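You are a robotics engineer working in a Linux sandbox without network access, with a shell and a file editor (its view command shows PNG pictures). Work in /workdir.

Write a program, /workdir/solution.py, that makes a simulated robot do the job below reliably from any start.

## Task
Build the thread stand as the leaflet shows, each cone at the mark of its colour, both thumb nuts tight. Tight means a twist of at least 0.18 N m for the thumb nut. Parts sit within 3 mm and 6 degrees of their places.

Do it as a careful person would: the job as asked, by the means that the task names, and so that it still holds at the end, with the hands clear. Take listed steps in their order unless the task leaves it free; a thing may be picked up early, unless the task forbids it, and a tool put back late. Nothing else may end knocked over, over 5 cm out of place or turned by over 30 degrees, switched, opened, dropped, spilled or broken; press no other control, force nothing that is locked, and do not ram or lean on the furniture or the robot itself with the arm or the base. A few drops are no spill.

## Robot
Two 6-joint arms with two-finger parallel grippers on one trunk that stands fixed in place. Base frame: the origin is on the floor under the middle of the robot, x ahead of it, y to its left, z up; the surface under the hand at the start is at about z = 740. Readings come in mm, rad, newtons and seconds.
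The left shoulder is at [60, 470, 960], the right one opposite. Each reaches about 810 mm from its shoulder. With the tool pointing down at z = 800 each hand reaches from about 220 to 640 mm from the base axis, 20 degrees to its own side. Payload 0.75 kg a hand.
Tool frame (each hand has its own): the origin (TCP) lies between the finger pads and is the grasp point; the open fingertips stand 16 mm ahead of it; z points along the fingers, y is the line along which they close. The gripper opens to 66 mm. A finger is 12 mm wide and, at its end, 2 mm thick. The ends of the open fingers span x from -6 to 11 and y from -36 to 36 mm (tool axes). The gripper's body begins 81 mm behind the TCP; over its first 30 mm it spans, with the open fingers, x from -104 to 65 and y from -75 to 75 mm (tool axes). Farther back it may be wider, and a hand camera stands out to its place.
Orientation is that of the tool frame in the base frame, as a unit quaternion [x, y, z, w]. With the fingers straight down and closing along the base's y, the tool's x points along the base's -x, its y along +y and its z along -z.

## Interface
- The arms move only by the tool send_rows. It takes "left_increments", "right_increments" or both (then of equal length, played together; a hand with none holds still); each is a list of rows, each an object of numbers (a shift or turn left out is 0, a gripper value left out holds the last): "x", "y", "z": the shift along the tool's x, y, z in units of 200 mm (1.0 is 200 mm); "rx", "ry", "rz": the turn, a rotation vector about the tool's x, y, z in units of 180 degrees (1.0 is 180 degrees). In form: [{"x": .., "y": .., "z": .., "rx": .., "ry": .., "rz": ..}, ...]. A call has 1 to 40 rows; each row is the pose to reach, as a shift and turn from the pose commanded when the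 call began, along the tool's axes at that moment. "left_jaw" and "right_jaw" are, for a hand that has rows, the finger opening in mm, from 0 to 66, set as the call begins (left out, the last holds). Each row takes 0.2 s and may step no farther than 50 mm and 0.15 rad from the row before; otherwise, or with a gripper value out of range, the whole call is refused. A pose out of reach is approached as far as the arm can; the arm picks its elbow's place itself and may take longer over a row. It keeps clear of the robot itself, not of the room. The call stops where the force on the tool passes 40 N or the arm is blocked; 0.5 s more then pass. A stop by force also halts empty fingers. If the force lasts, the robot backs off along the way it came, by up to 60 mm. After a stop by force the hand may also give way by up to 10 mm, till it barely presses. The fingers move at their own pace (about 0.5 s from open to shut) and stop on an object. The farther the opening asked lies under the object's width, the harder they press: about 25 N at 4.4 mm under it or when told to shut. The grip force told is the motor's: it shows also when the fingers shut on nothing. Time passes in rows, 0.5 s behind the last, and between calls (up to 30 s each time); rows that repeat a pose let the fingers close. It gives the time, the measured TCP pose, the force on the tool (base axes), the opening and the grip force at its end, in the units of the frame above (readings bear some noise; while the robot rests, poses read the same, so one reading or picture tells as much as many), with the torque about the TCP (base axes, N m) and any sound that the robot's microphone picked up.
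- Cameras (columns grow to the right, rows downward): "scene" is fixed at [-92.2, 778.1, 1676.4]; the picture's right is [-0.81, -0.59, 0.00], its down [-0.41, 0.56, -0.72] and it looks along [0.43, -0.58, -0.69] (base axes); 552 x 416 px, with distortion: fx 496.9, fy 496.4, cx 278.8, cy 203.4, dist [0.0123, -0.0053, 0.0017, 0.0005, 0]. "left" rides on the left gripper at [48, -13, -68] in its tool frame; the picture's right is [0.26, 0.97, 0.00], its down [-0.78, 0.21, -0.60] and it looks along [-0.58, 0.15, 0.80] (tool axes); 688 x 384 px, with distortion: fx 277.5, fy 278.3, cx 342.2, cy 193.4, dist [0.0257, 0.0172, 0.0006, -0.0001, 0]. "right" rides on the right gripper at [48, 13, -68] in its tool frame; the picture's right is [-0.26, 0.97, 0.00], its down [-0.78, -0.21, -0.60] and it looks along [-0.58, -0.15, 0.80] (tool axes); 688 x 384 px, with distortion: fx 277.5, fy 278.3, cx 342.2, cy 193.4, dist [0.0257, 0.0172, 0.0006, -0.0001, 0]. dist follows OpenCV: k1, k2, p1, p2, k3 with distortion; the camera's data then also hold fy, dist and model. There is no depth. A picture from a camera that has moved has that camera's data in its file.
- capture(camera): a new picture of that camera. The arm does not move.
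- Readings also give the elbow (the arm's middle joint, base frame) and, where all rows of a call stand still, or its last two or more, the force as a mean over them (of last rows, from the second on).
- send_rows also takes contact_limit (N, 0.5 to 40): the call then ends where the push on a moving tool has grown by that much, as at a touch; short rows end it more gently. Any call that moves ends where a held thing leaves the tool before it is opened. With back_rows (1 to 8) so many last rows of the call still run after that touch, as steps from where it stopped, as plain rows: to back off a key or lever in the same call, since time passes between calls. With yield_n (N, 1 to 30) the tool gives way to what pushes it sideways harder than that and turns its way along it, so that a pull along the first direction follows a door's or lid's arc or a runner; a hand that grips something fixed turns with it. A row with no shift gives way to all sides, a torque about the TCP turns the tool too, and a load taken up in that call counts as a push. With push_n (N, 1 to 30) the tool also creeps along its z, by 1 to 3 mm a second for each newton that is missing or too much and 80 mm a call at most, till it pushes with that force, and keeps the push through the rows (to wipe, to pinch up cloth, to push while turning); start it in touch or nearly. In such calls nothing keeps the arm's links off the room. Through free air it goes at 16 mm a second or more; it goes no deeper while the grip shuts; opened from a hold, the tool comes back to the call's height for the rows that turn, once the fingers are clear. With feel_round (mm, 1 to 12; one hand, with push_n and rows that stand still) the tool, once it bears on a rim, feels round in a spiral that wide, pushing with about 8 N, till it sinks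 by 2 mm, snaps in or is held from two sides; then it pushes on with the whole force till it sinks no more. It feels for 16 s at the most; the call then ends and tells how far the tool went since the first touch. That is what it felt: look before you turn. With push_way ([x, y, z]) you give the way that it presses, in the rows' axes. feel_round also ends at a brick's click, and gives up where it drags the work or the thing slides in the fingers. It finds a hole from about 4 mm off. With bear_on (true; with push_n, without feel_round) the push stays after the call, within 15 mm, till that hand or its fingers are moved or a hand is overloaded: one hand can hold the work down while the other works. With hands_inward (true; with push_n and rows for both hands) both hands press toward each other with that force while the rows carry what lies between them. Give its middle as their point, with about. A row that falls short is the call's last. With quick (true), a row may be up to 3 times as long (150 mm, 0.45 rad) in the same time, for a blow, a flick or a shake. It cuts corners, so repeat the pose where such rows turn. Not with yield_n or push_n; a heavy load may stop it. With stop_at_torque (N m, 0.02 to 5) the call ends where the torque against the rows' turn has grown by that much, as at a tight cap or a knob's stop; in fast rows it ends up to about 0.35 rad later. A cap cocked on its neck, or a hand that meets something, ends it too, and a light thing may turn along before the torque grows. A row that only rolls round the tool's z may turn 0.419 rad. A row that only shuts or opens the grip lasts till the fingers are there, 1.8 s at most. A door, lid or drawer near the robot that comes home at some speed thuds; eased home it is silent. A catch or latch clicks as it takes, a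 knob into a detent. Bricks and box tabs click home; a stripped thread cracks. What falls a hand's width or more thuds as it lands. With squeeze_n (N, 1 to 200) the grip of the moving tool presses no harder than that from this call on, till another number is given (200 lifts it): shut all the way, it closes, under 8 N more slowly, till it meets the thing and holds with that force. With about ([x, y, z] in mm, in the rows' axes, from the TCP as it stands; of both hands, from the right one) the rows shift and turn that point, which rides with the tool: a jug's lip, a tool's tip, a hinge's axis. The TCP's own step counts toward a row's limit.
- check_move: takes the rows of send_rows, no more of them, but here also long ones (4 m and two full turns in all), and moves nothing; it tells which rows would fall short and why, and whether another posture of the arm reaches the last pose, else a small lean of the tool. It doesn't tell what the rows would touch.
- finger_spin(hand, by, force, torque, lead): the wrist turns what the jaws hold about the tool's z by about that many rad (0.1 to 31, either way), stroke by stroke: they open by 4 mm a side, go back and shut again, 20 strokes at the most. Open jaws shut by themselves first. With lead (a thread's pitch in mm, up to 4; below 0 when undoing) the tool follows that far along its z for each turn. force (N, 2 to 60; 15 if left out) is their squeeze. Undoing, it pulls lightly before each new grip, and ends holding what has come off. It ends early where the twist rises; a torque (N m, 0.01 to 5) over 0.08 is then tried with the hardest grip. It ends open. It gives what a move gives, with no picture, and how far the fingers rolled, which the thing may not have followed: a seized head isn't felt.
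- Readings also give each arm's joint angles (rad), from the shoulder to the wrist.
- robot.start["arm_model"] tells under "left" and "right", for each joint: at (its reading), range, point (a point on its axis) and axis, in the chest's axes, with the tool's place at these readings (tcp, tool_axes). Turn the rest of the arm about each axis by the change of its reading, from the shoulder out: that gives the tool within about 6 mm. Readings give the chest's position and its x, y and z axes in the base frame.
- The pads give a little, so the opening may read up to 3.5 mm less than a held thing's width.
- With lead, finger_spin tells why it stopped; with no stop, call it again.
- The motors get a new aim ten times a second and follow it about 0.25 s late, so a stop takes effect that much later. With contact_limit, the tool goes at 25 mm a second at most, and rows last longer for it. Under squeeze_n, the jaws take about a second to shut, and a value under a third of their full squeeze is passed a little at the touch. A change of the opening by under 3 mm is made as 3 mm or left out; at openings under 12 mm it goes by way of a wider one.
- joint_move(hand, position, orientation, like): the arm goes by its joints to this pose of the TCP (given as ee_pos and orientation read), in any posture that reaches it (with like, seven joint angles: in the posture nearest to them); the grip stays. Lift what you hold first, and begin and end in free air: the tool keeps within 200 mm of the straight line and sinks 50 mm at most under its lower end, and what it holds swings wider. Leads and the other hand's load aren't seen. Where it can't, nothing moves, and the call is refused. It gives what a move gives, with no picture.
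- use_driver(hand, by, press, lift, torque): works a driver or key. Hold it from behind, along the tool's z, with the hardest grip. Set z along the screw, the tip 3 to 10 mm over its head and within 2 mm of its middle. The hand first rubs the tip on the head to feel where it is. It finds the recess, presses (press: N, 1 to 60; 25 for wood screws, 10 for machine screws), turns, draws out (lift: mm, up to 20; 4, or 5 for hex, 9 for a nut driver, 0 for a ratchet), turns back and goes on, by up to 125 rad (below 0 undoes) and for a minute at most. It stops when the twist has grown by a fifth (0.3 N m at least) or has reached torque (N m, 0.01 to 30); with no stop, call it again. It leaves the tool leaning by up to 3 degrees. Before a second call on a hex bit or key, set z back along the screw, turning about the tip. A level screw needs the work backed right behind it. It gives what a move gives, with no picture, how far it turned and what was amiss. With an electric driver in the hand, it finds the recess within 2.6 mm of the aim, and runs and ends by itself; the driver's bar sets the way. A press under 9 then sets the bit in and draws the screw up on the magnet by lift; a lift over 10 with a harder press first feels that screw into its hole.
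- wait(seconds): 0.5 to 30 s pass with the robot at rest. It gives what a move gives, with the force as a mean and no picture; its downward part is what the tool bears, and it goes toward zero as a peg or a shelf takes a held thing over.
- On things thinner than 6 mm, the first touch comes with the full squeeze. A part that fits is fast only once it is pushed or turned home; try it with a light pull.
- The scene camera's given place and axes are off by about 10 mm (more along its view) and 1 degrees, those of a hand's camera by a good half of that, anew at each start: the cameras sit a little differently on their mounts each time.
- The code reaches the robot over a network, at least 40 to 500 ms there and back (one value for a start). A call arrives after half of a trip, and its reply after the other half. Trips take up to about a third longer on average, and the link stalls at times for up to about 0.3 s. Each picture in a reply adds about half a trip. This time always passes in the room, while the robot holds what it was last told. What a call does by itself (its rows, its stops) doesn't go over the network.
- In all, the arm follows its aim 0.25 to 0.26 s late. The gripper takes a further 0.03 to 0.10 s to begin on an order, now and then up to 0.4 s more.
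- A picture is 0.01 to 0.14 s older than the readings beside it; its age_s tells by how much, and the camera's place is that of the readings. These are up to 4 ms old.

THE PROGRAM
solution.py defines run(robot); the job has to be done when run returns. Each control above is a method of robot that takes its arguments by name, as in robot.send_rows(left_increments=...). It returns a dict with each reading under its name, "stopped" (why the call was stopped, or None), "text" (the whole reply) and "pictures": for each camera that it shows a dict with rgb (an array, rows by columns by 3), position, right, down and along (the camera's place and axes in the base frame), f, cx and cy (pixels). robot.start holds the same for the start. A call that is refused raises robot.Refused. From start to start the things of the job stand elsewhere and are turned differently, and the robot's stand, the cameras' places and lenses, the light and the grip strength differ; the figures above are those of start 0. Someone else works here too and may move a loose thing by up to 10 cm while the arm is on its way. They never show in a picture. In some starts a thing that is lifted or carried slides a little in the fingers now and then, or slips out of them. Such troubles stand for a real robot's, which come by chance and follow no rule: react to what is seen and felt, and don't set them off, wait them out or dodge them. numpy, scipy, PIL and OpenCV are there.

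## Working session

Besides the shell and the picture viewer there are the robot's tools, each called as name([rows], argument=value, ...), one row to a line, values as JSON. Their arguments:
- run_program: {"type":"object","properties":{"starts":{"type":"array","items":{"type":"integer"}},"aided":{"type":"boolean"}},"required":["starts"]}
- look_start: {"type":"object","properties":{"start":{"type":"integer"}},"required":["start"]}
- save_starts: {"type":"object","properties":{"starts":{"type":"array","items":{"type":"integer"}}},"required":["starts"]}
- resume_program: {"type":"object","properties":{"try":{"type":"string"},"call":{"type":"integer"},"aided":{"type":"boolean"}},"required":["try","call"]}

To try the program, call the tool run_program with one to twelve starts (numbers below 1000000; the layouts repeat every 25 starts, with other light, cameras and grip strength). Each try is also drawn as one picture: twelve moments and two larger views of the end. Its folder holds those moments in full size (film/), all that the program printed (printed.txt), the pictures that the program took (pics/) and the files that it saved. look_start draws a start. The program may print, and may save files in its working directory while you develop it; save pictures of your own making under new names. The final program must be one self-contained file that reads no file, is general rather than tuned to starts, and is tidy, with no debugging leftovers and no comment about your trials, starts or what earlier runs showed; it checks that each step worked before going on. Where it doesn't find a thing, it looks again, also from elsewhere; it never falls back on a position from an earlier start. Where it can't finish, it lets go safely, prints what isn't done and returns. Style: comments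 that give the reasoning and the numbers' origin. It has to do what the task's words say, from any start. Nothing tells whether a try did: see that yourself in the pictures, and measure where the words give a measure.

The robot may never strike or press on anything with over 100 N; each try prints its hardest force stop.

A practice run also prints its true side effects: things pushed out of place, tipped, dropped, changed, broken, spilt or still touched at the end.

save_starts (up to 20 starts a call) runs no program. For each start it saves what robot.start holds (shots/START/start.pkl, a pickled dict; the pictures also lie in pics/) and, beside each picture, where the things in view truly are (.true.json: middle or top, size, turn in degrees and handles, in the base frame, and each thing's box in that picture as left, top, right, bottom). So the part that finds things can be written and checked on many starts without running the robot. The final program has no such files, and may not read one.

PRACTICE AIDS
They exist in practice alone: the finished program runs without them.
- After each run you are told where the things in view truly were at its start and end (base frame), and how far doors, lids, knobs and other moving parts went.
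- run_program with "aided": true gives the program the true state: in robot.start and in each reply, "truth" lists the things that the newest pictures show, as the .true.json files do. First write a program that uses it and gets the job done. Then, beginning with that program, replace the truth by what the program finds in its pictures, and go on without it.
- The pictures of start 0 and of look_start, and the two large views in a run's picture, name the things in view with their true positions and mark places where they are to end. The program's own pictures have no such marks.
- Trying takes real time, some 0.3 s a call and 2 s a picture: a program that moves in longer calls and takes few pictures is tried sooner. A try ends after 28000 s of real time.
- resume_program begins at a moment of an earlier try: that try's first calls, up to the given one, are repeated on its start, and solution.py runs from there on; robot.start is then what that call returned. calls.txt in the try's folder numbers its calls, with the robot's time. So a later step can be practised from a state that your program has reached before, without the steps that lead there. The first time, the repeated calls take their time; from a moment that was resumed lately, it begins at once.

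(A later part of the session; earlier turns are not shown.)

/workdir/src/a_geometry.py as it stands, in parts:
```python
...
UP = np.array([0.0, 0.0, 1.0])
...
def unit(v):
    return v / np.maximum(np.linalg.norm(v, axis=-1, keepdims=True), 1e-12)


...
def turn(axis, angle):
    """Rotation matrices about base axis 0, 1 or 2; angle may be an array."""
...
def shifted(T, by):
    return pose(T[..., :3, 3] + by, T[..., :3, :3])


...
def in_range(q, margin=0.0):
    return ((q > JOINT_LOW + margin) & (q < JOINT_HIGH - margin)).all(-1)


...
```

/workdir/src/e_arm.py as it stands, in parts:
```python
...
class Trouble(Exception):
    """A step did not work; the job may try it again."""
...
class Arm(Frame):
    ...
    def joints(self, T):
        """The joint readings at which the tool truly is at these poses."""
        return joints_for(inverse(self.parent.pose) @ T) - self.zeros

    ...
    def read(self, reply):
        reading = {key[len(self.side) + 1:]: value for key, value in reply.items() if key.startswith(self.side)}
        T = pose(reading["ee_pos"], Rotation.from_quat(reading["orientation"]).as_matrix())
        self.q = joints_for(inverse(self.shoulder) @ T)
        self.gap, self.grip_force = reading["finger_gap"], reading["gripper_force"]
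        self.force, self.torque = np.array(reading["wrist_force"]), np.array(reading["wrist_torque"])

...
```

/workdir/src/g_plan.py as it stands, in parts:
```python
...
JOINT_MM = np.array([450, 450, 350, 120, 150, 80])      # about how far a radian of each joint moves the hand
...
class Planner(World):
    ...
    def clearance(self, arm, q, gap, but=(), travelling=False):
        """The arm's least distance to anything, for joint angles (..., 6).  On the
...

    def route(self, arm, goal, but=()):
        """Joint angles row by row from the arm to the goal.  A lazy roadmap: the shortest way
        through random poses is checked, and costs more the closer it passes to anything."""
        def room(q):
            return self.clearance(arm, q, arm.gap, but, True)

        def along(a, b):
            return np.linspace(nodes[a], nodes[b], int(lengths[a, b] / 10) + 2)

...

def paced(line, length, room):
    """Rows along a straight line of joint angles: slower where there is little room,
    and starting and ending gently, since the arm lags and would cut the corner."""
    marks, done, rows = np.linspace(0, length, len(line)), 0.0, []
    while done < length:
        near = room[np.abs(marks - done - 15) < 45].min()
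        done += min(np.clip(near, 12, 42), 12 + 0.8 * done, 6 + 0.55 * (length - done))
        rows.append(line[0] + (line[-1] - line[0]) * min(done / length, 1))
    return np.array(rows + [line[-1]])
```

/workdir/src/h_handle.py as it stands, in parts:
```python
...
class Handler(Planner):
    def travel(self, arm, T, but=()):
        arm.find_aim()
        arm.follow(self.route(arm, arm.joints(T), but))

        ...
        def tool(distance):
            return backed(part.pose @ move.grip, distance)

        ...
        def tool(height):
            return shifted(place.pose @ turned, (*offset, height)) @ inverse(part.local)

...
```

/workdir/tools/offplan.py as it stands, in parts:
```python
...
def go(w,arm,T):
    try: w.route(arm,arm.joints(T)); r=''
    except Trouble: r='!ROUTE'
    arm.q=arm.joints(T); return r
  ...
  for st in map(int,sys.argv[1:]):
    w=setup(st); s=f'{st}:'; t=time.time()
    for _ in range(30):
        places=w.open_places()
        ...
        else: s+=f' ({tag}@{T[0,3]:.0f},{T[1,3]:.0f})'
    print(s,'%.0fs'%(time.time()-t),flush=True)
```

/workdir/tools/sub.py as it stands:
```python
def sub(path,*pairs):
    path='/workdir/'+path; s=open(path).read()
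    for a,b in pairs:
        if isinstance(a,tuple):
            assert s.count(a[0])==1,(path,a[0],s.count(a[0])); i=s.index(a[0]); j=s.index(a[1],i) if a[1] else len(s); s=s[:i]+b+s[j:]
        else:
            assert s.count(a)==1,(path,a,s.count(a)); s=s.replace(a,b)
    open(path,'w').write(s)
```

```bash
cd /workdir && cat > /tmp/e.py <<'E'
exec(open('/workdir/tools/sub.py').read())
sub('src/g_plan.py',(("    def route(","\n\ndef paced"),'''    def stepping_stones(self, arm, goal, count=900):
        """Joint angles between which a way from the arm to the goal may lead: random ones,
        mostly higher and nearer the shoulder, and those straight up or back from either end."""
        T = arm.tool(arm.q + np.clip(self.random.uniform(-0.25, 1.25, (count, 1)), 0, 1) * (goal - arm.q))
        scale, home = self.random.uniform(15, 150, (count, 1)), unit((arm.shoulder - T)[:, :3, 3] * (1, 1, 0))
        T = shifted(T, scale * (0.8 * self.random.standard_normal((count, 3)) + 0.5 * home + UP))
        T[:, :3, :3] = turn(2, self.random.normal(0, scale[:, 0] / 300)) @ T[:, :3, :3]
        steps = np.array([20, 45, 80, 130, 200.0])
        q = arm.joints(np.vstack([away(arm.tool(end), steps) for away in (raised, backed) for end in (arm.q, goal)] + [T]))
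        return q[in_range(q, 0.05)][:400]

    def route(self, arm, goal):
        """Joint angles row by row from the arm to the goal.  A lazy roadmap: the cheapest way
        over the stones is checked, and costs more the closer it passes to anything."""
        nodes = np.vstack([arm.q, goal, self.stepping_stones(arm, goal)])
        room = self.clearance(arm, nodes, arm.gap, travelling=True)
        nodes, room = (a[(room > 14) | (np.arange(len(room)) < 2)] for a in (nodes, room))
        lengths, roomy, checked = cdist(nodes * JOINT_MM, nodes * JOINT_MM), np.clip(room, 10, 90), {}
        costs = lengths + 60 + lengths ** 2 / (roomy + roomy[:, None])      # until checked, long tight legs are suspect

        def along(a, b):
            return np.linspace(nodes[a], nodes[b], int(lengths[a, b] / 10) + 2)

        def check(a, b):
            free = self.clearance(arm, along(a, b), arm.gap, travelling=True)
            gone = np.linspace(0, lengths[a, b], len(free))
            floor = np.minimum(11, np.minimum(room[a] + 0.15 * gone, room[b] + 0.15 * gone[::-1]) - 1.5)
            costs[a, b] = costs[b, a] = (np.inf if (free < floor).any()
                                         else lengths[a, b] + 60 + 1.5 * np.maximum(32 - free, 0).sum())
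            checked[a, b], checked[b, a] = free, free[::-1]

        for tries in range(300):
            total, before = dijkstra(costs, indices=0, return_predecessors=True)
            if total[1] == np.inf:
                break
            way = [1]
            while way[0]:
                way.insert(0, before[way[0]])
            legs = list(zip(way, way[1:]))
            if all(leg in checked for leg in legs):
                if all(leg in checked for leg in itertools.combinations(way, 2)):
                    return np.vstack([paced(along(a, b), lengths[a, b], checked[a, b]) for a, b in legs])
                legs = itertools.combinations(way, 2)       # a free way: now try its short cuts
            for leg in set(legs) - set(checked):
                check(*leg)
        raise Trouble(f"the {arm.side} arm finds no free way")
'''))
sub('src/h_handle.py',("    def travel(self, arm, T, but=()):","    def travel(self, arm, T):"),("self.route(arm, arm.joints(T), but)","self.route(arm, arm.joints(T))"))
sub('tools/offplan.py',("    try: w.route(arm,arm.joints(T)); r=''","    t=time.time()\n    try: n=len(w.route(arm,arm.joints(T))); r=''; ST.append((time.time()-t,n))"),("def go(","ST=[]\ndef go("),("'%.0fs'%(time.time()-t),flush","'%.0fs'%(time.time()-t),np.mean(ST,0).round(1),np.max(ST,0).round(1),flush"))
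E
python /tmp/e.py; export OMP_NUM_THREADS=1; (python tools/offplan.py 0 2 4 9 > /tmp/p1 2>&1 &) ; timeout 560 python tools/offplan.py 11 12 13 18 > /tmp/p2 2>&1; sleep 5; cat /tmp/p1 /tmp/p2
```

```text
0: dR30:14 dR30:12 (dR30:12@287,-175) dL30:12 hL25:12 hL20:10 (cL30:11@553,25) hL25:12 (nR30:9@353,-155) pL45:10 pL35:12 cL20:9 cL30:11 cL20:10 bL10:13 nR10:13 (nR20:7@323,-25) nL0:14 26s [ 0.2 24.4] [ 1.1 43. ]
2: dR30:12 dR40:11 dL40:10 hL25:14 hL25:12 hL25:9 (nL20:11@333,-95) pL35:13 pL35:12 cL20:10 cL30:11 cL20:9 bL10:13 nR10:13 (nR20:12@323,-15) nL0:14 17s [ 0.2 24. ] [ 1.1 43. ]
4: dR30:14 dR30:12 FAILdish hL25:13 hL25:12 hL40:10 (nR10:12@343,5) pL45:11 pL35:12 cL30:9 cL20:10 cL30:10 bL10:13 nR10:13 nL0:12 11s [ 0.2 23.6] [ 1.1 43. ]
9: dR30:13 dR30:12 (dR30:12@287,-125) dL30:12 hL25:14 hL25:14 (hR35:12@543,5) hL25:12 (nR10:13@273,-75) pL45:11 pL35:12 cL30:9 cL30:11 cL20:10 bL10:13 nL0:14 nR10:13 16s [ 0.2 23.5] [ 1.1 43. ]
11: dR30:14 dR30:12 (dR30:11@287,-195) dL35:11 hL25:13 hR45:5 (cL30:10!ROUTE@593,125) hL35:11 (nR10:13@273,-95) (nR30:10@613,-165) pL45:10 pL35:12 cL30:9 cL30:11 cL20:9 bL10:13 nR10:13 (nR20:12@283,95) nL0:14 29s [ 0.2 22.9] [ 1.9 38. ]
12: dR35:12 dR30:12 (dR30:11@287,-195) dL35:11 hL25:13 hL25:12 hL20:5 (nR10:12@283,-105) (nL30:10@263,-155) pL50:9 pL35:12 cL30:11 cL20:10 cL20:9 bL10:12 nR0:13 nL30:10 18s [ 0.2 23.8] [ 1.9 38. ]
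13: dR35:13 dL30:12 (dR25:12@437,-105) dL30:12 hL25:14 hL25:12 (cL30:11!ROUTE@403,-115) hL35:11 (nR20:12@353,55) pL35:13 pL35:12 cL30:10 cL20:10 cL20:10 bL10:13 nL0:13 nR35:10 21s [ 0.2 23.8] [ 1.9 39. ]
18: dR30:14 dL30:12 (dR25:12@417,-115) dL30:12 hL25:14 hL25:12 (cL30:10!ROUTE@393,-105) hL40:7 (nL20:12@313,-55) pL35:13 pL35:13 cL20:10 cL20:10 cL40:8 bL10:13 nL0:14 nR35:10 19s [ 0.2 23.8] [ 1.9 44. ]
```

```bash
cd /workdir && ls && wc -l src/*.py tools/*.py && cat tools/mk.sh && cat src/a_geometry.py src/b_shapes.py
```

```text
old
pics
runs
shots
solution.py
src
start0
tools
v
   153 src/a_geometry.py
   299 src/b_shapes.py
   192 src/c_vision.py
    66 src/d_belief.py
   169 src/e_arm.py
   327 src/f_world.py
   232 src/g_plan.py
   188 src/h_handle.py
   137 src/i_job.py
    52 tools/base.py
    56 tools/batch.py
    18 tools/boxes.py
    64 tools/cal.py
    30 tools/dev.py
    33 tools/devlib.py
    97 tools/devrun.py
    58 tools/dims.py
    18 tools/e1.py
    18 tools/e2.py
    27 tools/e3.py
    28 tools/e4.py
     7 tools/exp1.py
    37 tools/fakesim.py
    54 tools/fit_fingers.py
    25 tools/fit_fingers2.py
    64 tools/fit_fingers3.py
    37 tools/fric.py
    22 tools/ident.py
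    44 tools/ident2.py
    22 tools/layouts.py
    16 tools/mont.py
    34 tools/off.py
    38 tools/offplan.py
    38 tools/offsurvey.py
    92 tools/sfm.py
    13 tools/snaps.py
     8 tools/sub.py
  2813 total
#!/bin/bash
# mk.sh [final]: builds solution.py from src/
cd /workdir
python - "$1" <<'P'
import glob,sys
s='\n\n\n'.join(open(f).read().strip('\n') for f in sorted(glob.glob('src/*.py')))+'\n'
if sys.argv[1]!='final': s+=open('tools/devrun.py').read()
open('solution.py','w').write(s); compile(s,'solution.py','exec'); print(len(s.split('\n')),'lines')
P
import contextlib
import itertools

import cv2
import numpy as np
from scipy.sparse.csgraph import dijkstra
from scipy.spatial.distance import cdist
from scipy.spatial.transform import Rotation


# ----------------------------------------------------------------------------
# Poses and the arm's kinematics.  Lengths are mm, angles rad, poses 4 x 4.
# ----------------------------------------------------------------------------

TABLE_Z = 740.0
UP = np.array([0.0, 0.0, 1.0])
DEG = np.pi / 180

# Link lengths and joint ranges as robot.start["arm_model"] gives them.  Elbow and
# wrist stay bent a little: straight (0.196 and 0 rad), they would lose a freedom.
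UPPER_ARM = np.array([59.55, 0.0, 300.0])
FOREARM = 300.0
WRIST_TO_TCP = 199.8
JOINT_LOW = np.array([-3.054, -1.815, 0.27, -3.054, 0.12, -3.054])
JOINT_HIGH = np.array([3.054, 1.222, 3.107, 3.054, 2.199, 3.054])


def unit(v):
    return v / np.maximum(np.linalg.norm(v, axis=-1, keepdims=True), 1e-12)


def wrap(angle, period=2 * np.pi):
    return (angle + period / 2) % period - period / 2


def turn(axis, angle):
    """Rotation matrices about base axis 0, 1 or 2; angle may be an array."""
    c, s = np.cos(angle), np.sin(angle)
    i, j = (axis + 1) % 3, (axis + 2) % 3
    R = np.zeros(np.shape(angle) + (3, 3))
    R[..., axis, axis] = 1
    R[..., i, i], R[..., i, j], R[..., j, i], R[..., j, j] = c, -s, s, c
    return R


def pose(p=(0, 0, 0), R=np.eye(3)):
    p, R = np.asarray(p, float), np.asarray(R)
    T = np.zeros(np.broadcast_shapes(p.shape[:-1], R.shape[:-2]) + (4, 4))
    T[..., :3, :3], T[..., :3, 3], T[..., 3, 3] = R, p, 1
    return T


def inverse(T):
    Rt = np.swapaxes(T[..., :3, :3], -1, -2)
    return pose(-(Rt @ T[..., :3, 3:])[..., 0], Rt)


def apply(T, points):
    return np.asarray(points, float) @ np.swapaxes(T[..., :3, :3], -1, -2) + (
        T[:3, 3] if T.ndim == 2 else T[..., None, :3, 3])


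def twist(v):
    """The pose that lies a small shift v[:3] and turn v[3:] from the origin."""
    return pose(v[:3], Rotation.from_rotvec(v[3:]).as_matrix())


def untwist(T):
    return np.r_[T[:3, 3], Rotation.from_matrix(T[:3, :3]).as_rotvec()]


def adjoint(T):
    """Carries a twist from the frame T to the frame in which T is given."""
    R = T[:3, :3]
    return np.block([[R, np.cross(T[:3, 3], R.T).T], [np.zeros((3, 3)), R]])


def shifted(T, by):
    return pose(T[..., :3, 3] + by, T[..., :3, :3])


def raised(T, height):
    return shifted(T, np.multiply.outer(height, UP))


def backed(T, distance):
    """A tool pose, drawn back along its fingers."""
    return T @ pose(np.multiply.outer(distance, -UP))


def standing(x, y, z, yaw=0.0):
    return pose(np.stack(np.broadcast_arrays(x, y, z), -1), turn(2, yaw))


def yaw_of(T):
    return np.arctan2(T[1, 0], T[0, 0])


def tilt_of(T):
    return np.arccos(np.clip(T[2, 2], -1, 1))


def leaning(azimuth, lean):
    """Tool axes with the closing line level and the fingers pointing down,
    leaned toward the azimuth.  The camera is on the side they lean away from."""
    return turn(2, azimuth) @ turn(1, np.pi - np.asarray(lean))


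def link_poses(q):
    """Elbow, wrist and tool pose in the shoulder's frame, for joint angles (..., 6)."""
    upper = turn(2, q[..., 0]) @ turn(1, q[..., 1])
    fore = upper @ turn(1, q[..., 2])
    tool = fore @ turn(2, q[..., 3]) @ turn(1, q[..., 4]) @ turn(2, q[..., 5])
    elbow = upper @ UPPER_ARM
    wrist = elbow + FOREARM * fore[..., 2]
    return elbow, wrist, pose(wrist + WRIST_TO_TCP * tool[..., 2], tool)


def forward(q):
    return link_poses(q)[2]


def joints_for(T):
    """Joint angles for tool poses in the shoulder's frame, with the wrist pitched
    down.  Beyond the reach the arm comes out straight, which is out of range."""
    w = T[..., :3, 3] - WRIST_TO_TCP * T[..., :3, 2]
    upper, crank = np.linalg.norm(UPPER_ARM), np.arctan2(UPPER_ARM[0], UPPER_ARM[2])
    bend = np.arccos(np.clip(((w * w).sum(-1) - upper ** 2 - FOREARM ** 2) / (2 * upper * FOREARM), -1, 1))
    waist = np.arctan2(w[..., 1], w[..., 0])
    shoulder = (np.arctan2(np.hypot(w[..., 0], w[..., 1]), w[..., 2]) - crank
                - np.arctan2(FOREARM * np.sin(bend), upper + FOREARM * np.cos(bend)))
    fore = turn(2, waist) @ turn(1, shoulder + bend + crank)
    M = np.swapaxes(fore, -1, -2) @ T[..., :3, :3]
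    return np.stack([waist, shoulder, bend + crank, np.arctan2(M[..., 1, 2], M[..., 0, 2]),
                     np.arccos(np.clip(M[..., 2, 2], -1, 1)),
                     np.arctan2(M[..., 2, 1], -M[..., 2, 0])], -1)


def in_range(q, margin=0.0):
    return ((q > JOINT_LOW + margin) & (q < JOINT_HIGH - margin)).all(-1)


def jacobian(q):
    """The tool's twist, in its own frame, for each joint's turn."""
    moved = inverse(forward(q)) @ forward(q + 1e-4 * np.eye(6))
    return np.c_[moved[:, :3, 3], Rotation.from_matrix(moved[:, :3, :3]).as_rotvec()].T / 1e-4


def polyline(corners, count):
    """count points on each leg of a line through the corners, with the last corner."""
    corners = np.asarray(corners, float)
    legs = [np.linspace(a, b, count, endpoint=False) for a, b in zip(corners, corners[1:])]
    return np.vstack(legs + [corners[-1:]])
# ----------------------------------------------------------------------------
# Shapes: the edges that a camera can find on a part, and its solid bodies.
# ----------------------------------------------------------------------------

# How a face differs from what lies across its edge, as weights on R, G, B.
# White parts beat the wood most in blue, green ones fall short of it in red.
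WHITE = (0.0, 0.2, 0.8)
LIT = (0.33, 0.34, 0.33)
DARK = (-0.45, -0.4, -0.15)
GREEN = (-1.0, 0.0, 0.0)
ANY = (0.0, 0.0, 0.0)       # a change of colour, either way


class Shape:
    """Edges are kept as samples.  Each lies between a main face and a second
    one.  It is an outline where one of them is seen and a crease where both are."""

    def __init__(self):
        self.parts = []         # sampled edges
        self.flanks = []        # cone flanks, whose outline depends on the view
        self.boxes = []         # (low corner, high corner)
        self.drums = []         # (x, y, z low, z high, r low, r high)

    def add_edge(self, points, tangent, main, second, outline, crease):
        n = len(points)
        looks = [np.full(3, np.nan) if look is None else look for look in (outline, crease)]
        self.parts.append([np.broadcast_to(np.asarray(a, float), (n, 3))
                           for a in (points, tangent, main, second, *looks)])

    def line(self, a, b, main, second, outline, crease=None, step=4.0):
        a, b = np.array(a, float), np.array(b, float)
        n = int(np.clip(round(np.linalg.norm(b - a) / step), 4, 48))
        t = np.linspace(0.5, n - 0.5, n)[:, None] / n * 0.9 + 0.05
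        self.add_edge(a + t * (b - a), unit(b - a), unit(np.array(main, float)),
                      unit(np.array(second, float)), outline, crease)

    def ring(self, r, z, main, second, outline, crease=None, at=(0, 0), n=24):
        """A level circle; the faces' normals are given as (outward, upward).
        Each quarter counts as an edge of its own."""
        for a in np.split((np.arange(n) + 0.5) * 2 * np.pi / n, 4):
            out = np.c_[np.cos(a), np.sin(a), 0 * a]
            self.add_edge(r * out + (*at, z), np.cross(UP, out), unit(main[0] * out + main[1] * UP),
                          unit(second[0] * out + second[1] * UP), outline, crease)

    def frame(self, half_x, half_y, z, up, outline, crease=None, at=(0, 0), hole=False, step=4.0):
        """The four edges of a level face that looks up (1) or down (-1), or of a hole in it."""
        corners = np.array([(1, 1), (-1, 1), (-1, -1), (1, -1), (1, 1)]) * (half_x, half_y)
        for a, b in zip(corners, corners[1:]):
            wall = unit(np.r_[a + b, 0.0]) * (-1 if hole else 1)
            self.line((*(a + at), z), (*(b + at), z), up * UP, wall, outline, crease, step)

    def uprights(self, half_x, half_y, low, high, outline, crease, at=(0, 0), step=4.0):
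        for sx, sy in ((1, 1), (-1, 1), (-1, -1), (1, -1)):
            x, y = at[0] + sx * half_x, at[1] + sy * half_y
            self.line((x, y, low), (x, y, high), (sx, 0, 0), (0, sy, 0), outline, crease, step)

    def drum(self, low, high, r_low, r_high, look=None, at=(0, 0), n=6):
        self.drums.append((*at, low, high, r_low, r_high))
        if look is not None:
            self.flanks.append((*at, low, high, r_low, r_high, look, n))

    def box(self, half_x, half_y, low, high, at=(0, 0)):
        self.boxes.append((np.array([at[0] - half_x, at[1] - half_y, low]),
                           np.array([at[0] + half_x, at[1] + half_y, high])))

    def edges(self, eye):
        """The samples as seen from eye: points, tangents, a direction into the
        face that is seen, its look (NaN if the edge is hidden) and edge numbers."""
        points, tangent, main, second, outline, crease = (np.vstack(a) for a in zip(*self.parts))
        group = np.repeat(np.arange(len(self.parts)), [len(p[0]) for p in self.parts])
        ray = unit(eye - points)
        facing = np.c_[(main * ray).sum(1), (second * ray).sum(1)]
        sees_main, sees_second = (facing > 0.02).T
        # A face seen nearly edge-on puts two edges too close together to tell apart.
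        look = np.where((sees_main & sees_second)[:, None], crease, outline)
        look[~(sees_main | sees_second)] = np.nan
        own, other = (np.where(sees_main[:, None], a, b) for a, b in ((main, second), (second, main)))
        into = unit((own * other).sum(1)[:, None] * own - other)
        found = [(points, tangent, into, look, group)]
        for x, y, low, high, r_low, r_high, look, n in self.flanks:
            slope = (r_high - r_low) / (high - low)
            cosine = (r_low + slope * (eye[2] - low)) / max(np.hypot(eye[0] - x, eye[1] - y), 1e-6)
            z = np.linspace(low, high, 2 * n + 1)[1::2, None]
            for way in (1, -1):
                a = np.arctan2(eye[1] - y, eye[0] - x) + way * np.arccos(np.clip(cosine, -1, 1))
                out = np.array([np.cos(a), np.sin(a), 0])
                found.append(((x, y, 0) + (r_low + slope * (z - low)) * out + z * UP,
                              np.tile(unit(UP + slope * out), (n, 1)), np.tile(-out, (n, 1)),
                              np.tile(look if abs(cosine) < 0.97 else (np.nan,) * 3, (n, 1)),
                              np.full(n, len(self.parts) + len(found))))
        return [np.concatenate(a) for a in zip(*found)]

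    def hides(self, eye, points, margin):
        """Whether the body, grown by margin, cuts the lines from eye to points."""
        way = points - eye
        way = np.where(np.abs(way) < 1e-9, 1e-9, way)
        end = 1 - 1.5 / np.linalg.norm(way, axis=1)     # an edge does not hide itself
        hidden = np.zeros(len(points), bool)
        for low, high in self.boxes:
            a, b = (low - margin - eye) / way, (high + margin - eye) / way
            hidden |= np.maximum(np.minimum(a, b).max(1), 0) < np.minimum(np.maximum(a, b).min(1), end)
        for x, y, low, high, r_low, r_high in self.drums:
            a, b = (low - margin - eye[2]) / way[:, 2], (high + margin - eye[2]) / way[:, 2]
            start, stop = np.maximum(np.minimum(a, b), 0), np.minimum(np.maximum(a, b), end)
            slope = (r_high - r_low) / (high - low)
            r, dr, off = r_low + margin + slope * (eye[2] - low), slope * way[:, 2], eye[:2] - (x, y)
            square = (way[:, :2] ** 2).sum(1) - dr ** 2
            linear = way[:, :2] @ off - r * dr
            nearest = np.clip(-linear / np.where(square > 1e-9, square, 1e-9), start, np.maximum(stop, start))
            inside = [square * t * t + 2 * linear * t + off @ off - r * r < 0 for t in (start, stop, nearest)]
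            hidden |= (start < stop) & np.any(inside, 0)
        return hidden

    def distance(self, points):
        """From points (n x 3) to the nearest solid body; below 0 inside it."""
        beyond = [np.maximum(low - points, points - high) for low, high in self.boxes]
        for x, y, low, high, r_low, r_high in self.drums:
            radius = np.interp(points[:, 2], (low, high), (r_low, r_high))
            slant = (high - low) / np.hypot(high - low, r_high - r_low)
            beyond.append(np.c_[(np.hypot(points[:, 0] - x, points[:, 1] - y) - radius) * slant,
                                np.maximum(low - points[:, 2], points[:, 2] - high)])
        return np.min([np.linalg.norm(np.maximum(b, 0), axis=1) + np.minimum(b.max(1), 0) for b in beyond], 0)

    def hulls(self):
        """For each solid body, the points whose convex hull it is."""
        circle = turn(2, np.arange(12) * np.pi / 6)[:, :, 0]
        return ([np.array(list(itertools.product(*zip(low, high)))) for low, high in self.boxes]
                + [np.vstack([r_low * circle + (x, y, low), r_high * circle + (x, y, high)])
                   for x, y, low, high, r_low, r_high in self.drums])


# The parts, measured in calibrated close-ups.  Each stands on z = 0 with its middle
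# on the z axis; the foot's and the bar's length lies along y.
SPINDLES = (110.0, 0.0, -110.0)
SOCKETS = (187.0, -187.0)
PLATE_TOP, SOCKET_TOP, SPINDLE_TOP = 14.2, 38.8, 115.0
HUB_TOP, HOLDER_TOP, NUT_TOP = 20.5, 33.8, 18.3
POST_SHOULDER, POST_TOP = 215.0, 237.0
BAR_TOP, REST_TOP, RACK_FLOOR = 7.8, 14.0, 8.0
RACK_SLOTS = (30.0, -30.0)
BENCH_FRONT = -405.0        # from the leaflet's lower edge
TOP, BOTTOM, OUTSIDE, INSIDE = (0, 1), (0, -1), (1, 0), (-1, 0)


def foot_shape():
    s = Shape()
    s.box(57.9, 204.8, 0, PLATE_TOP)
    s.frame(57.9, 204.8, PLATE_TOP, 1, WHITE, WHITE, step=6)
    s.frame(57.9, 204.8, 4.3, -1, WHITE, step=9)
    for y in SPINDLES:
        s.drum(PLATE_TOP, SPINDLE_TOP - 2, 4, 4, ANY, (0, y), n=12)
        s.ring(3.2, SPINDLE_TOP - 1, TOP, OUTSIDE, WHITE, None, (0, y), n=8)
        for way in (1, -1):     # the ends of the colour mark on the front face
            end = y + 22 * way
            s.line((-57.9, end, 6.3), (-57.9, end, 12.2), (-1, 0, 0), (0.1, -way, 0), WHITE, WHITE, step=10)
    for y in SOCKETS:
        s.box(14, 14, PLATE_TOP, SOCKET_TOP - 3, (0, y))
        s.frame(9.5, 9.5, SOCKET_TOP - 2.5, 1, None, LIT, (0, y), hole=True, step=3)
    return s


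def dish_shape():
    s = Shape()
    s.drum(0, 3, 52.5, 52.5)
    s.drum(3, HUB_TOP, 10.5, 10.5)
    s.ring(53.7, 7.9, TOP, (1, -0.3), WHITE, WHITE, n=72)
    s.ring(10.5, HUB_TOP, TOP, OUTSIDE, None, LIT)
    s.ring(4.3, HUB_TOP, TOP, INSIDE, LIT, LIT, n=16)
    return s


def holder_shape():
    s = Shape()
    s.drum(0, 12, 14, 14, DARK, n=3)
    s.drum(12, HOLDER_TOP, 14, 10.8, DARK)
    s.ring(14, 0, BOTTOM, OUTSIDE, DARK)
    s.ring(14, 12, (1, 0.2), OUTSIDE, DARK)
    s.ring(10.8, HOLDER_TOP, TOP, (1, 0.2), DARK, LIT)
    s.ring(3.9, HOLDER_TOP, TOP, INSIDE, LIT, LIT, n=12)
    return s


def nut_shape():
    s = Shape()
    s.drum(0, 6, 8, 8)
    s.drum(6, NUT_TOP, 13.7, 13.7, DARK, n=4)
    s.ring(8, 0, BOTTOM, OUTSIDE, DARK, n=16)
    s.ring(13.4, 6, BOTTOM, OUTSIDE, DARK)
    s.ring(13.4, NUT_TOP, TOP, OUTSIDE, DARK, LIT)
    s.ring(2.9, NUT_TOP, TOP, INSIDE, LIT, LIT, n=12)
    return s


def post_shape():
    s = Shape()
    s.box(8, 8, 0, POST_SHOULDER)
    s.drum(POST_SHOULDER, POST_TOP - 1, 2.8, 2.8, ANY, n=5)
    for low, high in ((2, 70), (70, 140), (140, POST_SHOULDER)):
        s.uprights(8, 8, low, high, ANY, ANY, step=6)
    s.frame(8, 8, 0, -1, ANY, step=3)
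    s.frame(8, 8, POST_SHOULDER, 1, ANY, ANY, step=3)
    return s


def cone_shape():
    s = Shape()
    s.drum(0.3, 32, 46, 25.4, GREEN)
    s.drum(32, 141, 23.4, 23.4, ANY, n=14)
    s.drum(141, 164, 23.4, 15)
    s.drum(164, 174, 13.5, 11.3, GREEN, n=3)
    s.ring(46, 0.3, (1, 1), BOTTOM, GREEN, n=48)
    s.ring(9.2, 173.7, TOP, INSIDE, LIT, LIT, n=16)
    return s


def bar_shape():
    s = Shape()
    s.box(12, 201.9, 0, BAR_TOP)
    s.frame(12, 201.9, BAR_TOP, 1, WHITE, WHITE)
    s.frame(12, 201.9, 0, -1, WHITE, step=8)
    for y in SOCKETS:
        s.ring(3.4, BAR_TOP, TOP, INSIDE, WHITE, WHITE, (0, y), n=12)
    for y in SPINDLES:
        s.ring(2, BAR_TOP, TOP, INSIDE, WHITE, WHITE, (0, y), n=8)
    return s


def rack_shape():
    """The black block in which the posts wait."""
    s = Shape()
    s.box(52, 22, 0, RACK_FLOOR)
    s.frame(52, 22, RACK_FLOOR, 1, DARK)
    s.frame(52, 22, 0, -1, DARK)
    for x in RACK_SLOTS:
        s.box(14, 14, RACK_FLOOR, 32, (x, 0))
    return s


def rests_shape():
    """The two black blocks on which the bar waits."""
    s = Shape()
    for y in (70, -70):
        s.box(24, 16, 0, REST_TOP, (0, y))
    return s


def leaflet_shape():
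    """An A3 sheet that leans back by 28 degrees from its lower edge; its body is a stair."""
    s = Shape()
    face, top = turn(1, 28 * DEG) @ (-1, 0, 0), turn(1, 28 * DEG) @ (0, 0, 297)
    s.line((0, -210, 1), (0, 210, 1), face, -UP, WHITE, step=10)
    for y in (210, -210):
        s.line((0, y, 1), top / 2 + (0, y, 0), face, (40, y, 0), ANY, ANY, step=10)
    for x, _, z in np.arange(6)[:, None] / 6 * top:
        s.box(80 - x / 2, 210, z, z + top[2] / 6, (82 + x / 2, 0))
    return s


def surroundings_shape():
    """What to keep clear of, measured from the middle of the leaflet's lower edge."""
    s = Shape()
    for x, y, top in (((BENCH_FRONT, 600), (-2000, 2000), 0),   # the bench
                      ((-900, -460), (-2000, 2000), 95),        # the robot's platform
                      ((200, 600), (-2000, 2000), 900),         # the wall
                      ((-265, -115), (385, 540), 30),           # the left neighbour's tray,
                      ((-410, 0), (480, 1500), 40),             # small parts,
                      ((-280, 0), (540, 1500), 140),            # work
                      ((-45, 200), (385, 1500), 300),           # and leaflet
                      ((-410, 200), (-1500, -420), 60),         # the right neighbour's parts
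                      ((-20, 200), (-1500, -480), 300)):        # and leaflet
        s.box(np.ptp(x) / 2, np.ptp(y) / 2, -200, top, (np.mean(x), np.mean(y)))
    return s


def fingers_shape(gap):
    """The fingers' outline in the tool frame, as the hand's camera sees it."""
    s = Shape()
    for way in (1, -1):
        g = way * gap / 2
        s.line((8.1, g, 16), (-1.8, g, 16), (0, -way, 0), (0, 0, 1), DARK, step=1.5)
        s.line((-1.8, g, 16), (-21.9, g + 5.55 * way, -40), (0, -way, 0), (-1, 0, 0.25), DARK, step=2.5)
        s.line((8.1, g + 1.9 * way, 16), (14.4, g + 15.9 * way, -16), (1, 0, 0.25), (0, way, 0.4), DARK, step=1.5)
    return s


def hand_spheres(gap):
    """Spheres (x, y, z, r) that fill the hand, in the tool frame.  The sizes follow the
    task's figures and pictures of one hand by the other."""
    g = gap / 2
    rods = [[(0, 0, -105, 27), (0, 0, -200, 34)],                   # motor and wrist
            [(-45, 0, -115, 14), (-80, 0, -110, 28)],               # bracket with its box
            [(54, -14, -76, 14), (54, 14, -76, 14)],                # camera
            [(-8, -48, -84, 19), (-8, 48, -84, 19)], [(6, -48, -84, 19), (6, 48, -84, 19)]]     # rail
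    for way in (1, -1):
        for x in (-13, 10):
            rods.append([(x / 4 + 2, way * (g + 9), -10, 7), (x, way * (g + 17), -45, 12),
                         (x, way * (g + 22), -72, 15)])
        rods.append([(3, way * (g + 1), 16, 0), (3, way * (g + 4), 2, 0)])    # the tips, as points
    return np.vstack([polyline(rod, max(1, round(np.linalg.norm(np.subtract(*rod[:2])) / 22))) for rod in rods])
```

```bash
cd /workdir && cat src/c_vision.py src/d_belief.py
```

```text
# ----------------------------------------------------------------------------
# Fitting a shape's edges to one picture.
# ----------------------------------------------------------------------------

class Samples:
    """Edge samples in a picture: pixel, unit normal into the face seen, look,
    weight, depth, and the pixel's change for a twist of the part (n x 2 x 6)."""

    def __init__(self, uv, normal, look, group, depth, motion):
        self.uv, self.normal, self.look, self.depth, self.motion = uv, normal, look, depth, motion
        self.across = np.einsum("nij,ni->nj", motion, normal)
        self.group = np.unique(group, return_inverse=True)[1]
        # Samples closer than about 2 px share their noise, and all samples of one
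        # edge share its bias (blur, shadow, rounded corners: 0.25 px and 0.2 mm).
        self.count = np.bincount(self.group)[self.group]
        length = np.array([np.ptp(uv[self.group == g], axis=0).max() for g in range(self.group.max() + 1)])
        self.free = np.minimum(self.count, 1 + length[self.group] / 2)
        self.share = np.sqrt(self.free) / self.count    # an edge counts with the root of its length
        self.share[(look == 0).all(1)] *= 0.6           # an edge of either sign is met by chance more often


class View:
    """One picture with its lens."""

    def __init__(self, picture):
        self.rgb = cv2.GaussianBlur(picture["rgb"].astype(np.float32), (0, 0), 0.7)
        self.height, self.width = self.rgb.shape[:2]
        self.focal = np.array([picture["f"], picture.get("fy", picture["f"])])
        self.centre = np.array([picture["cx"], picture["cy"]])
        self.dist = np.asarray(picture.get("dist", np.zeros(5)), float)
        self.clear = np.ones((self.height, self.width), np.uint8)   # 0 where the own fingers are
        # Contrast is judged against the picture's own brightness.
        self.gain = 170.0 / max(np.percentile(self.rgb[::4, ::4].mean(2), 85), 40.0)

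    def pixels(self, points):
        """Camera-frame points to pixels, with OpenCV's distortion model."""
        xy = points[..., :2] / np.maximum(points[..., 2:], 1e-3)
        x, y = xy[..., 0], xy[..., 1]
        r = np.minimum(x * x + y * y, 4.0)
        k1, k2, p1, p2, k3 = self.dist
        radial = 1 + r * (k1 + r * (k2 + r * k3))
        return self.centre + self.focal * np.stack([x * radial + 2 * p1 * x * y + p2 * (r + 2 * x * x),
                                                    y * radial + p1 * (r + 2 * y * y) + 2 * p2 * x * y], -1)

    def shows(self, uv, border=3):
        u, v = np.round(np.clip(uv, -1, 1e4)).astype(int).T
        inside = (u >= border) & (u < self.width - border) & (v >= border) & (v < self.height - border)
        return (inside & (self.clear[np.where(inside, v, 0), np.where(inside, u, 0)] > 0)).T

    def colours(self, uv):
        flat = np.clip(uv, -1, 1e4).reshape(-1, 2).astype(np.float32)
        rows = -(-len(flat) // 1024)                    # remap takes at most 32767 a side
        grid = np.resize(flat, (rows, 1024, 2))
        out = cv2.remap(self.rgb, grid, None, cv2.INTER_LINEAR, borderMode=cv2.BORDER_REPLICATE)
        return out.reshape(-1, 3)[:len(flat)].reshape(uv.shape[:-1] + (3,))

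    def samples(self, shape, T, hidden=None):
        """The edges of a shape at pose T (camera frame) that this picture can show."""
        eye = inverse(T)[:3, 3]
        points, tangent, into, look, group = shape.edges(eye)
        seen = apply(T, points)
        keep = np.flatnonzero(~np.isnan(look[:, 0]) & (seen[:, 2] > 15) & self.shows(self.pixels(seen)))
        keep = keep[~shape.hides(eye, points[keep], -0.4)]
        if hidden is not None and len(keep):
            keep = keep[~hidden(seen[keep])]
        if len(keep) < 6:
            return None
        points, seen, uv = points[keep], seen[keep], self.pixels(seen[keep])
        shift = np.stack([self.pixels(seen + 0.01 * axis) - uv for axis in T[:3, :3].T], -1) / 0.01
        along = unit(np.einsum("nij,nj->ni", shift, tangent[keep]))
        normal = np.c_[-along[:, 1], along[:, 0]]
        normal *= np.where(np.einsum("nij,nj,ni->n", shift, into[keep], normal) < 0, -1, 1)[:, None]
        motion = np.concatenate([shift, np.cross(points[:, None], shift)], -1)
        return Samples(uv, normal, look[keep], group[keep], seen[:, 2], motion)

    def strength(self, step, look):
        """0 to 1: how well a colour step per pixel agrees with an edge's look.
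        The cameras' grain alone gives steps of up to about 1.5."""
        step = step * self.gain
        size = np.where((look == 0).all(-1), np.sqrt((step * step).mean(-1)), (step * look).sum(-1))
        return np.maximum(size - 1.5, 0) / (np.abs(size) + 5), size

    def profiles(self, s, reach, pitch):
        """Edge strength along each sample's normal, from -reach to reach pixels."""
        t = np.arange(-np.ceil(reach / pitch) - 1, np.ceil(reach / pitch) + 2) * pitch
        line = s.uv[:, None] + t[:, None] * s.normal[:, None]
        side = (s.normal[:, ::-1] * (-1, 1))[:, None]
        colour = sum(self.colours(line + k * side) for k in (-1, 0, 1)) / 3
        strength, size = self.strength((colour[:, 2:] - colour[:, :-2]) / (2 * pitch), s.look[:, None])
        return t[1:-1], strength * self.shows(line[:, 1:-1], 1), size

    def slide(self, s, root, prior):
        """The best twist among those that mainly shift the part in the picture."""
        to_shift = s.motion.mean(0) @ root
        reach = np.minimum(3.5 * np.linalg.norm(to_shift, axis=1), 120)
        pitch = max(1.5, np.sqrt(reach.prod()) / 30)
        grid = np.stack(np.meshgrid(*(np.arange(-(r // pitch), r // pitch + 1) * pitch for r in reach)), -1)
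        z = grid.reshape(-1, 2) @ np.linalg.pinv(to_shift, 1e-3).T
        z = z[(z * z).sum(1) < 3.6 ** 2]
        few = np.unique(np.linspace(0, len(s.uv) - 1, 70).astype(int))
        uv = s.uv[few] + np.einsum("nij,hj->hni", s.motion[few] @ root, z)
        width = max(1.5, pitch)
        step = (self.colours(uv + width * s.normal[few]) - self.colours(uv - width * s.normal[few])) / 4
        strength = np.where(self.shows(uv), self.strength(step, s.look[few])[0], 0.2)
        return z[np.argmax(strength @ s.share[few] * len(s.uv) / len(few) - prior * (z * z).sum(1))]

    def shake(self, s, root, start, spread, prior):
        """Cross-entropy search over all six freedoms, on ever sharper edge profiles."""
        across = s.across @ root
        reach = np.clip(3 * np.sqrt(np.einsum("ni,ij,nj->n", across, spread, across)).max(), 4, 45)
        t, strength, _ = self.profiles(s, reach, 1.0)
        strength = strength.astype(np.float32)
        random, mean = np.random.default_rng(0), np.zeros(6)
        for _ in range(8):
            size = np.sqrt(np.einsum("ni,ij,nj->n", across, spread, across).mean())
            if size < 0.5:
                break
            wide = 2 * int(size / 3) + 1
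            soft = cv2.blur(cv2.dilate(strength, np.ones((1, wide), np.uint8)), (wide, 1))
            z = mean + random.standard_normal((700, 6)) @ matrix_root(spread).T
            index = np.clip(np.round(z @ across.T - t[0]), 0, len(t) - 1).astype(int)
            score = soft[np.arange(len(across)), index] @ s.share - prior * ((start + z) ** 2).sum(1)
            best = z[np.argsort(-score)[:25]]
            mean, spread = best.mean(0), 1.3 * np.cov(best.T) + 0.03 * spread
        return start + mean

    def nearest_edges(self, s, reach):
        """For each sample the offset to the likeliest edge near it, and its strength."""
        t, strength, size = self.profiles(s, reach + 1, 0.5)
        peak = (size[:, 1:-1] >= size[:, :-2]) & (size[:, 1:-1] > size[:, 2:])
        score = np.where(peak, strength[:, 1:-1] * np.exp(-2 * (t[1:-1] / reach) ** 2), 0)
        rows, k = np.arange(len(score)), score.argmax(1) + 1
        before, at, after = size[rows, k - 1], size[rows, k], size[rows, k + 1]
        offset = t[k] + np.clip(0.25 * (before - after) / np.minimum(before - 2 * at + after, -1e-6), -0.5, 0.5)
        return offset, strength[rows, k] * (score.max(1) > 0)

    def fit(self, shape, T, covariance, hidden=None):
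        """Fits a shape that is expected at T, with this covariance of its twist."""
        root, prior = matrix_root(covariance), 0.15
        s = self.samples(shape, T, hidden)
        if s is None:
            return None
        z, spread = np.zeros(6), np.eye(6)
        to_shift = s.motion.mean(0) @ root
        rest = np.eye(6) - np.linalg.pinv(to_shift, 1e-3) @ to_shift
        wobble, unslid = (np.sqrt(((s.across @ root @ m) ** 2).sum(1).mean()) for m in (spread, rest))
        if wobble > 2 and wobble > 2.5 * unslid:
            z = self.slide(s, root, prior)
            spread = rest + (np.eye(6) - rest) * (max(1.0, unslid) / wobble) ** 2
            s = self.samples(shape, T @ twist(root @ z), hidden)
        if s is not None and wobble > 0.8:
            z = self.shake(s, root, z, spread, prior)
        for reach in (3.0, 2.2, 2.0):
            s = self.samples(shape, T @ twist(root @ z), hidden)
            if s is None:
                return None
            offset, strength = self.nearest_edges(s, reach)
            noise = 0.2 * s.count / s.free + s.count * (0.25 ** 2 + (0.2 * self.focal[0] / s.depth) ** 2)
            across, step = s.across @ root, np.zeros(6)
            for _ in range(4):
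                miss = offset - across @ step
                weight = np.minimum(2 * strength, 1) / (1 + (2.5 * miss / reach) ** 2) ** 2 / noise
                step = np.linalg.solve(across.T @ (weight[:, None] * across) + np.eye(6),
                                       across.T @ (weight * offset) - z)
            z = z + step
        found = np.minimum(3 * strength, 1) * np.exp(-(miss / 1.3) ** 2)
        return Fit(T @ twist(root @ z), s, weight, offset - across @ step, found)


class Fit:
    """pose: in the camera frame.  information, pull: the normal equations of a twist
    from it.  support: the share of the edges found.  amount: how much edge was in view."""

    def __init__(self, T, samples, weight, miss, found):
        self.pose, self.samples, self.found = T, samples, found
        self.information = samples.across.T @ (weight[:, None] * samples.across)
        self.pull = samples.across.T @ (weight * miss)
        self.amount = samples.share.sum()
        self.support = found @ samples.share / self.amount

    def pull_from(self, T):
        return self.pull + self.information @ untwist(inverse(T) @ self.pose)

    def evidence(self, T, covariance):
        """The log likelihood of the edges found, were the part at T with this covariance."""
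        pull, widening = self.pull_from(T), np.eye(6) + self.information @ covariance
        return (pull @ covariance @ np.linalg.solve(widening, pull) - np.linalg.slogdet(widening)[1]) / 2


def matrix_root(covariance):
    values, vectors = np.linalg.eigh(covariance)
    return vectors * np.sqrt(np.maximum(values, 1e-14))
# ----------------------------------------------------------------------------
# What is known of all poses: one extended Kalman filter.
# ----------------------------------------------------------------------------

def spread(shift=0.0, lift=0.0, tilt=0.0, yaw=0.0):
    """The covariance of a twist: deviations in mm along and across z, and in degrees."""
    return np.diag([shift, shift, lift, tilt * DEG, tilt * DEG, yaw * DEG]) ** 2


class Belief:
    """The joint covariance of the errors of all frames.  The arms' calibration is
    part of it, so every picture of a known part also improves that."""

    def __init__(self):
        self.frames = []
        self.covariance = np.zeros((0, 0))

    def enrol(self, frame):
        self.frames.append(frame)
        self.covariance = np.pad(self.covariance, (0, 6))
        return slice(len(self.covariance) - 6, len(self.covariance))

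    def update(self, H, information, pull, noise):
        """Takes in normal equations for the twist H @ errors + noise."""
        reach = self.covariance @ H.T
        gain = reach @ np.linalg.inv(np.eye(6) + information @ (H @ reach + noise))
        step = gain @ pull
        self.covariance -= gain @ information @ reach.T
        self.covariance = (self.covariance + self.covariance.T) / 2
        for frame in self.frames:
            frame.correct(step[frame.block])


class Frame:
    """A pose relative to a parent frame (None: the room), with its error in the filter."""

    def __init__(self, belief, parent, local, covariance):
        self.belief, self.block = belief, belief.enrol(self)
        self.put(parent, local, covariance)

    def put(self, parent, local, covariance):
        """Sets the frame anew and forgets what was known of it."""
        self.parent, self.local, self.prior = parent, local, covariance
        self.belief.covariance[self.block] = self.belief.covariance[:, self.block] = 0
        self.loosen(covariance)

    def loosen(self, covariance):
        self.belief.covariance[self.block, self.block] += covariance

    def correct(self, step):
        self.local = self.local @ twist(step)

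    def locate(self, parent=None):
        """The pose in the room, and its twist for each error of the filter."""
        if parent is None:
            parent = self.parent.locate() if self.parent else (np.eye(4), np.zeros((6, len(self.belief.covariance))))
        J = adjoint(inverse(self.local)) @ parent[1]
        J[:, self.block] += np.eye(6)
        return parent[0] @ self.local, J

    @property
    def pose(self):
        return self.parent.pose @ self.local if self.parent else self.local

    def rides_on(self, other):
        return self is other or self.parent is not None and self.parent.rides_on(other)
```

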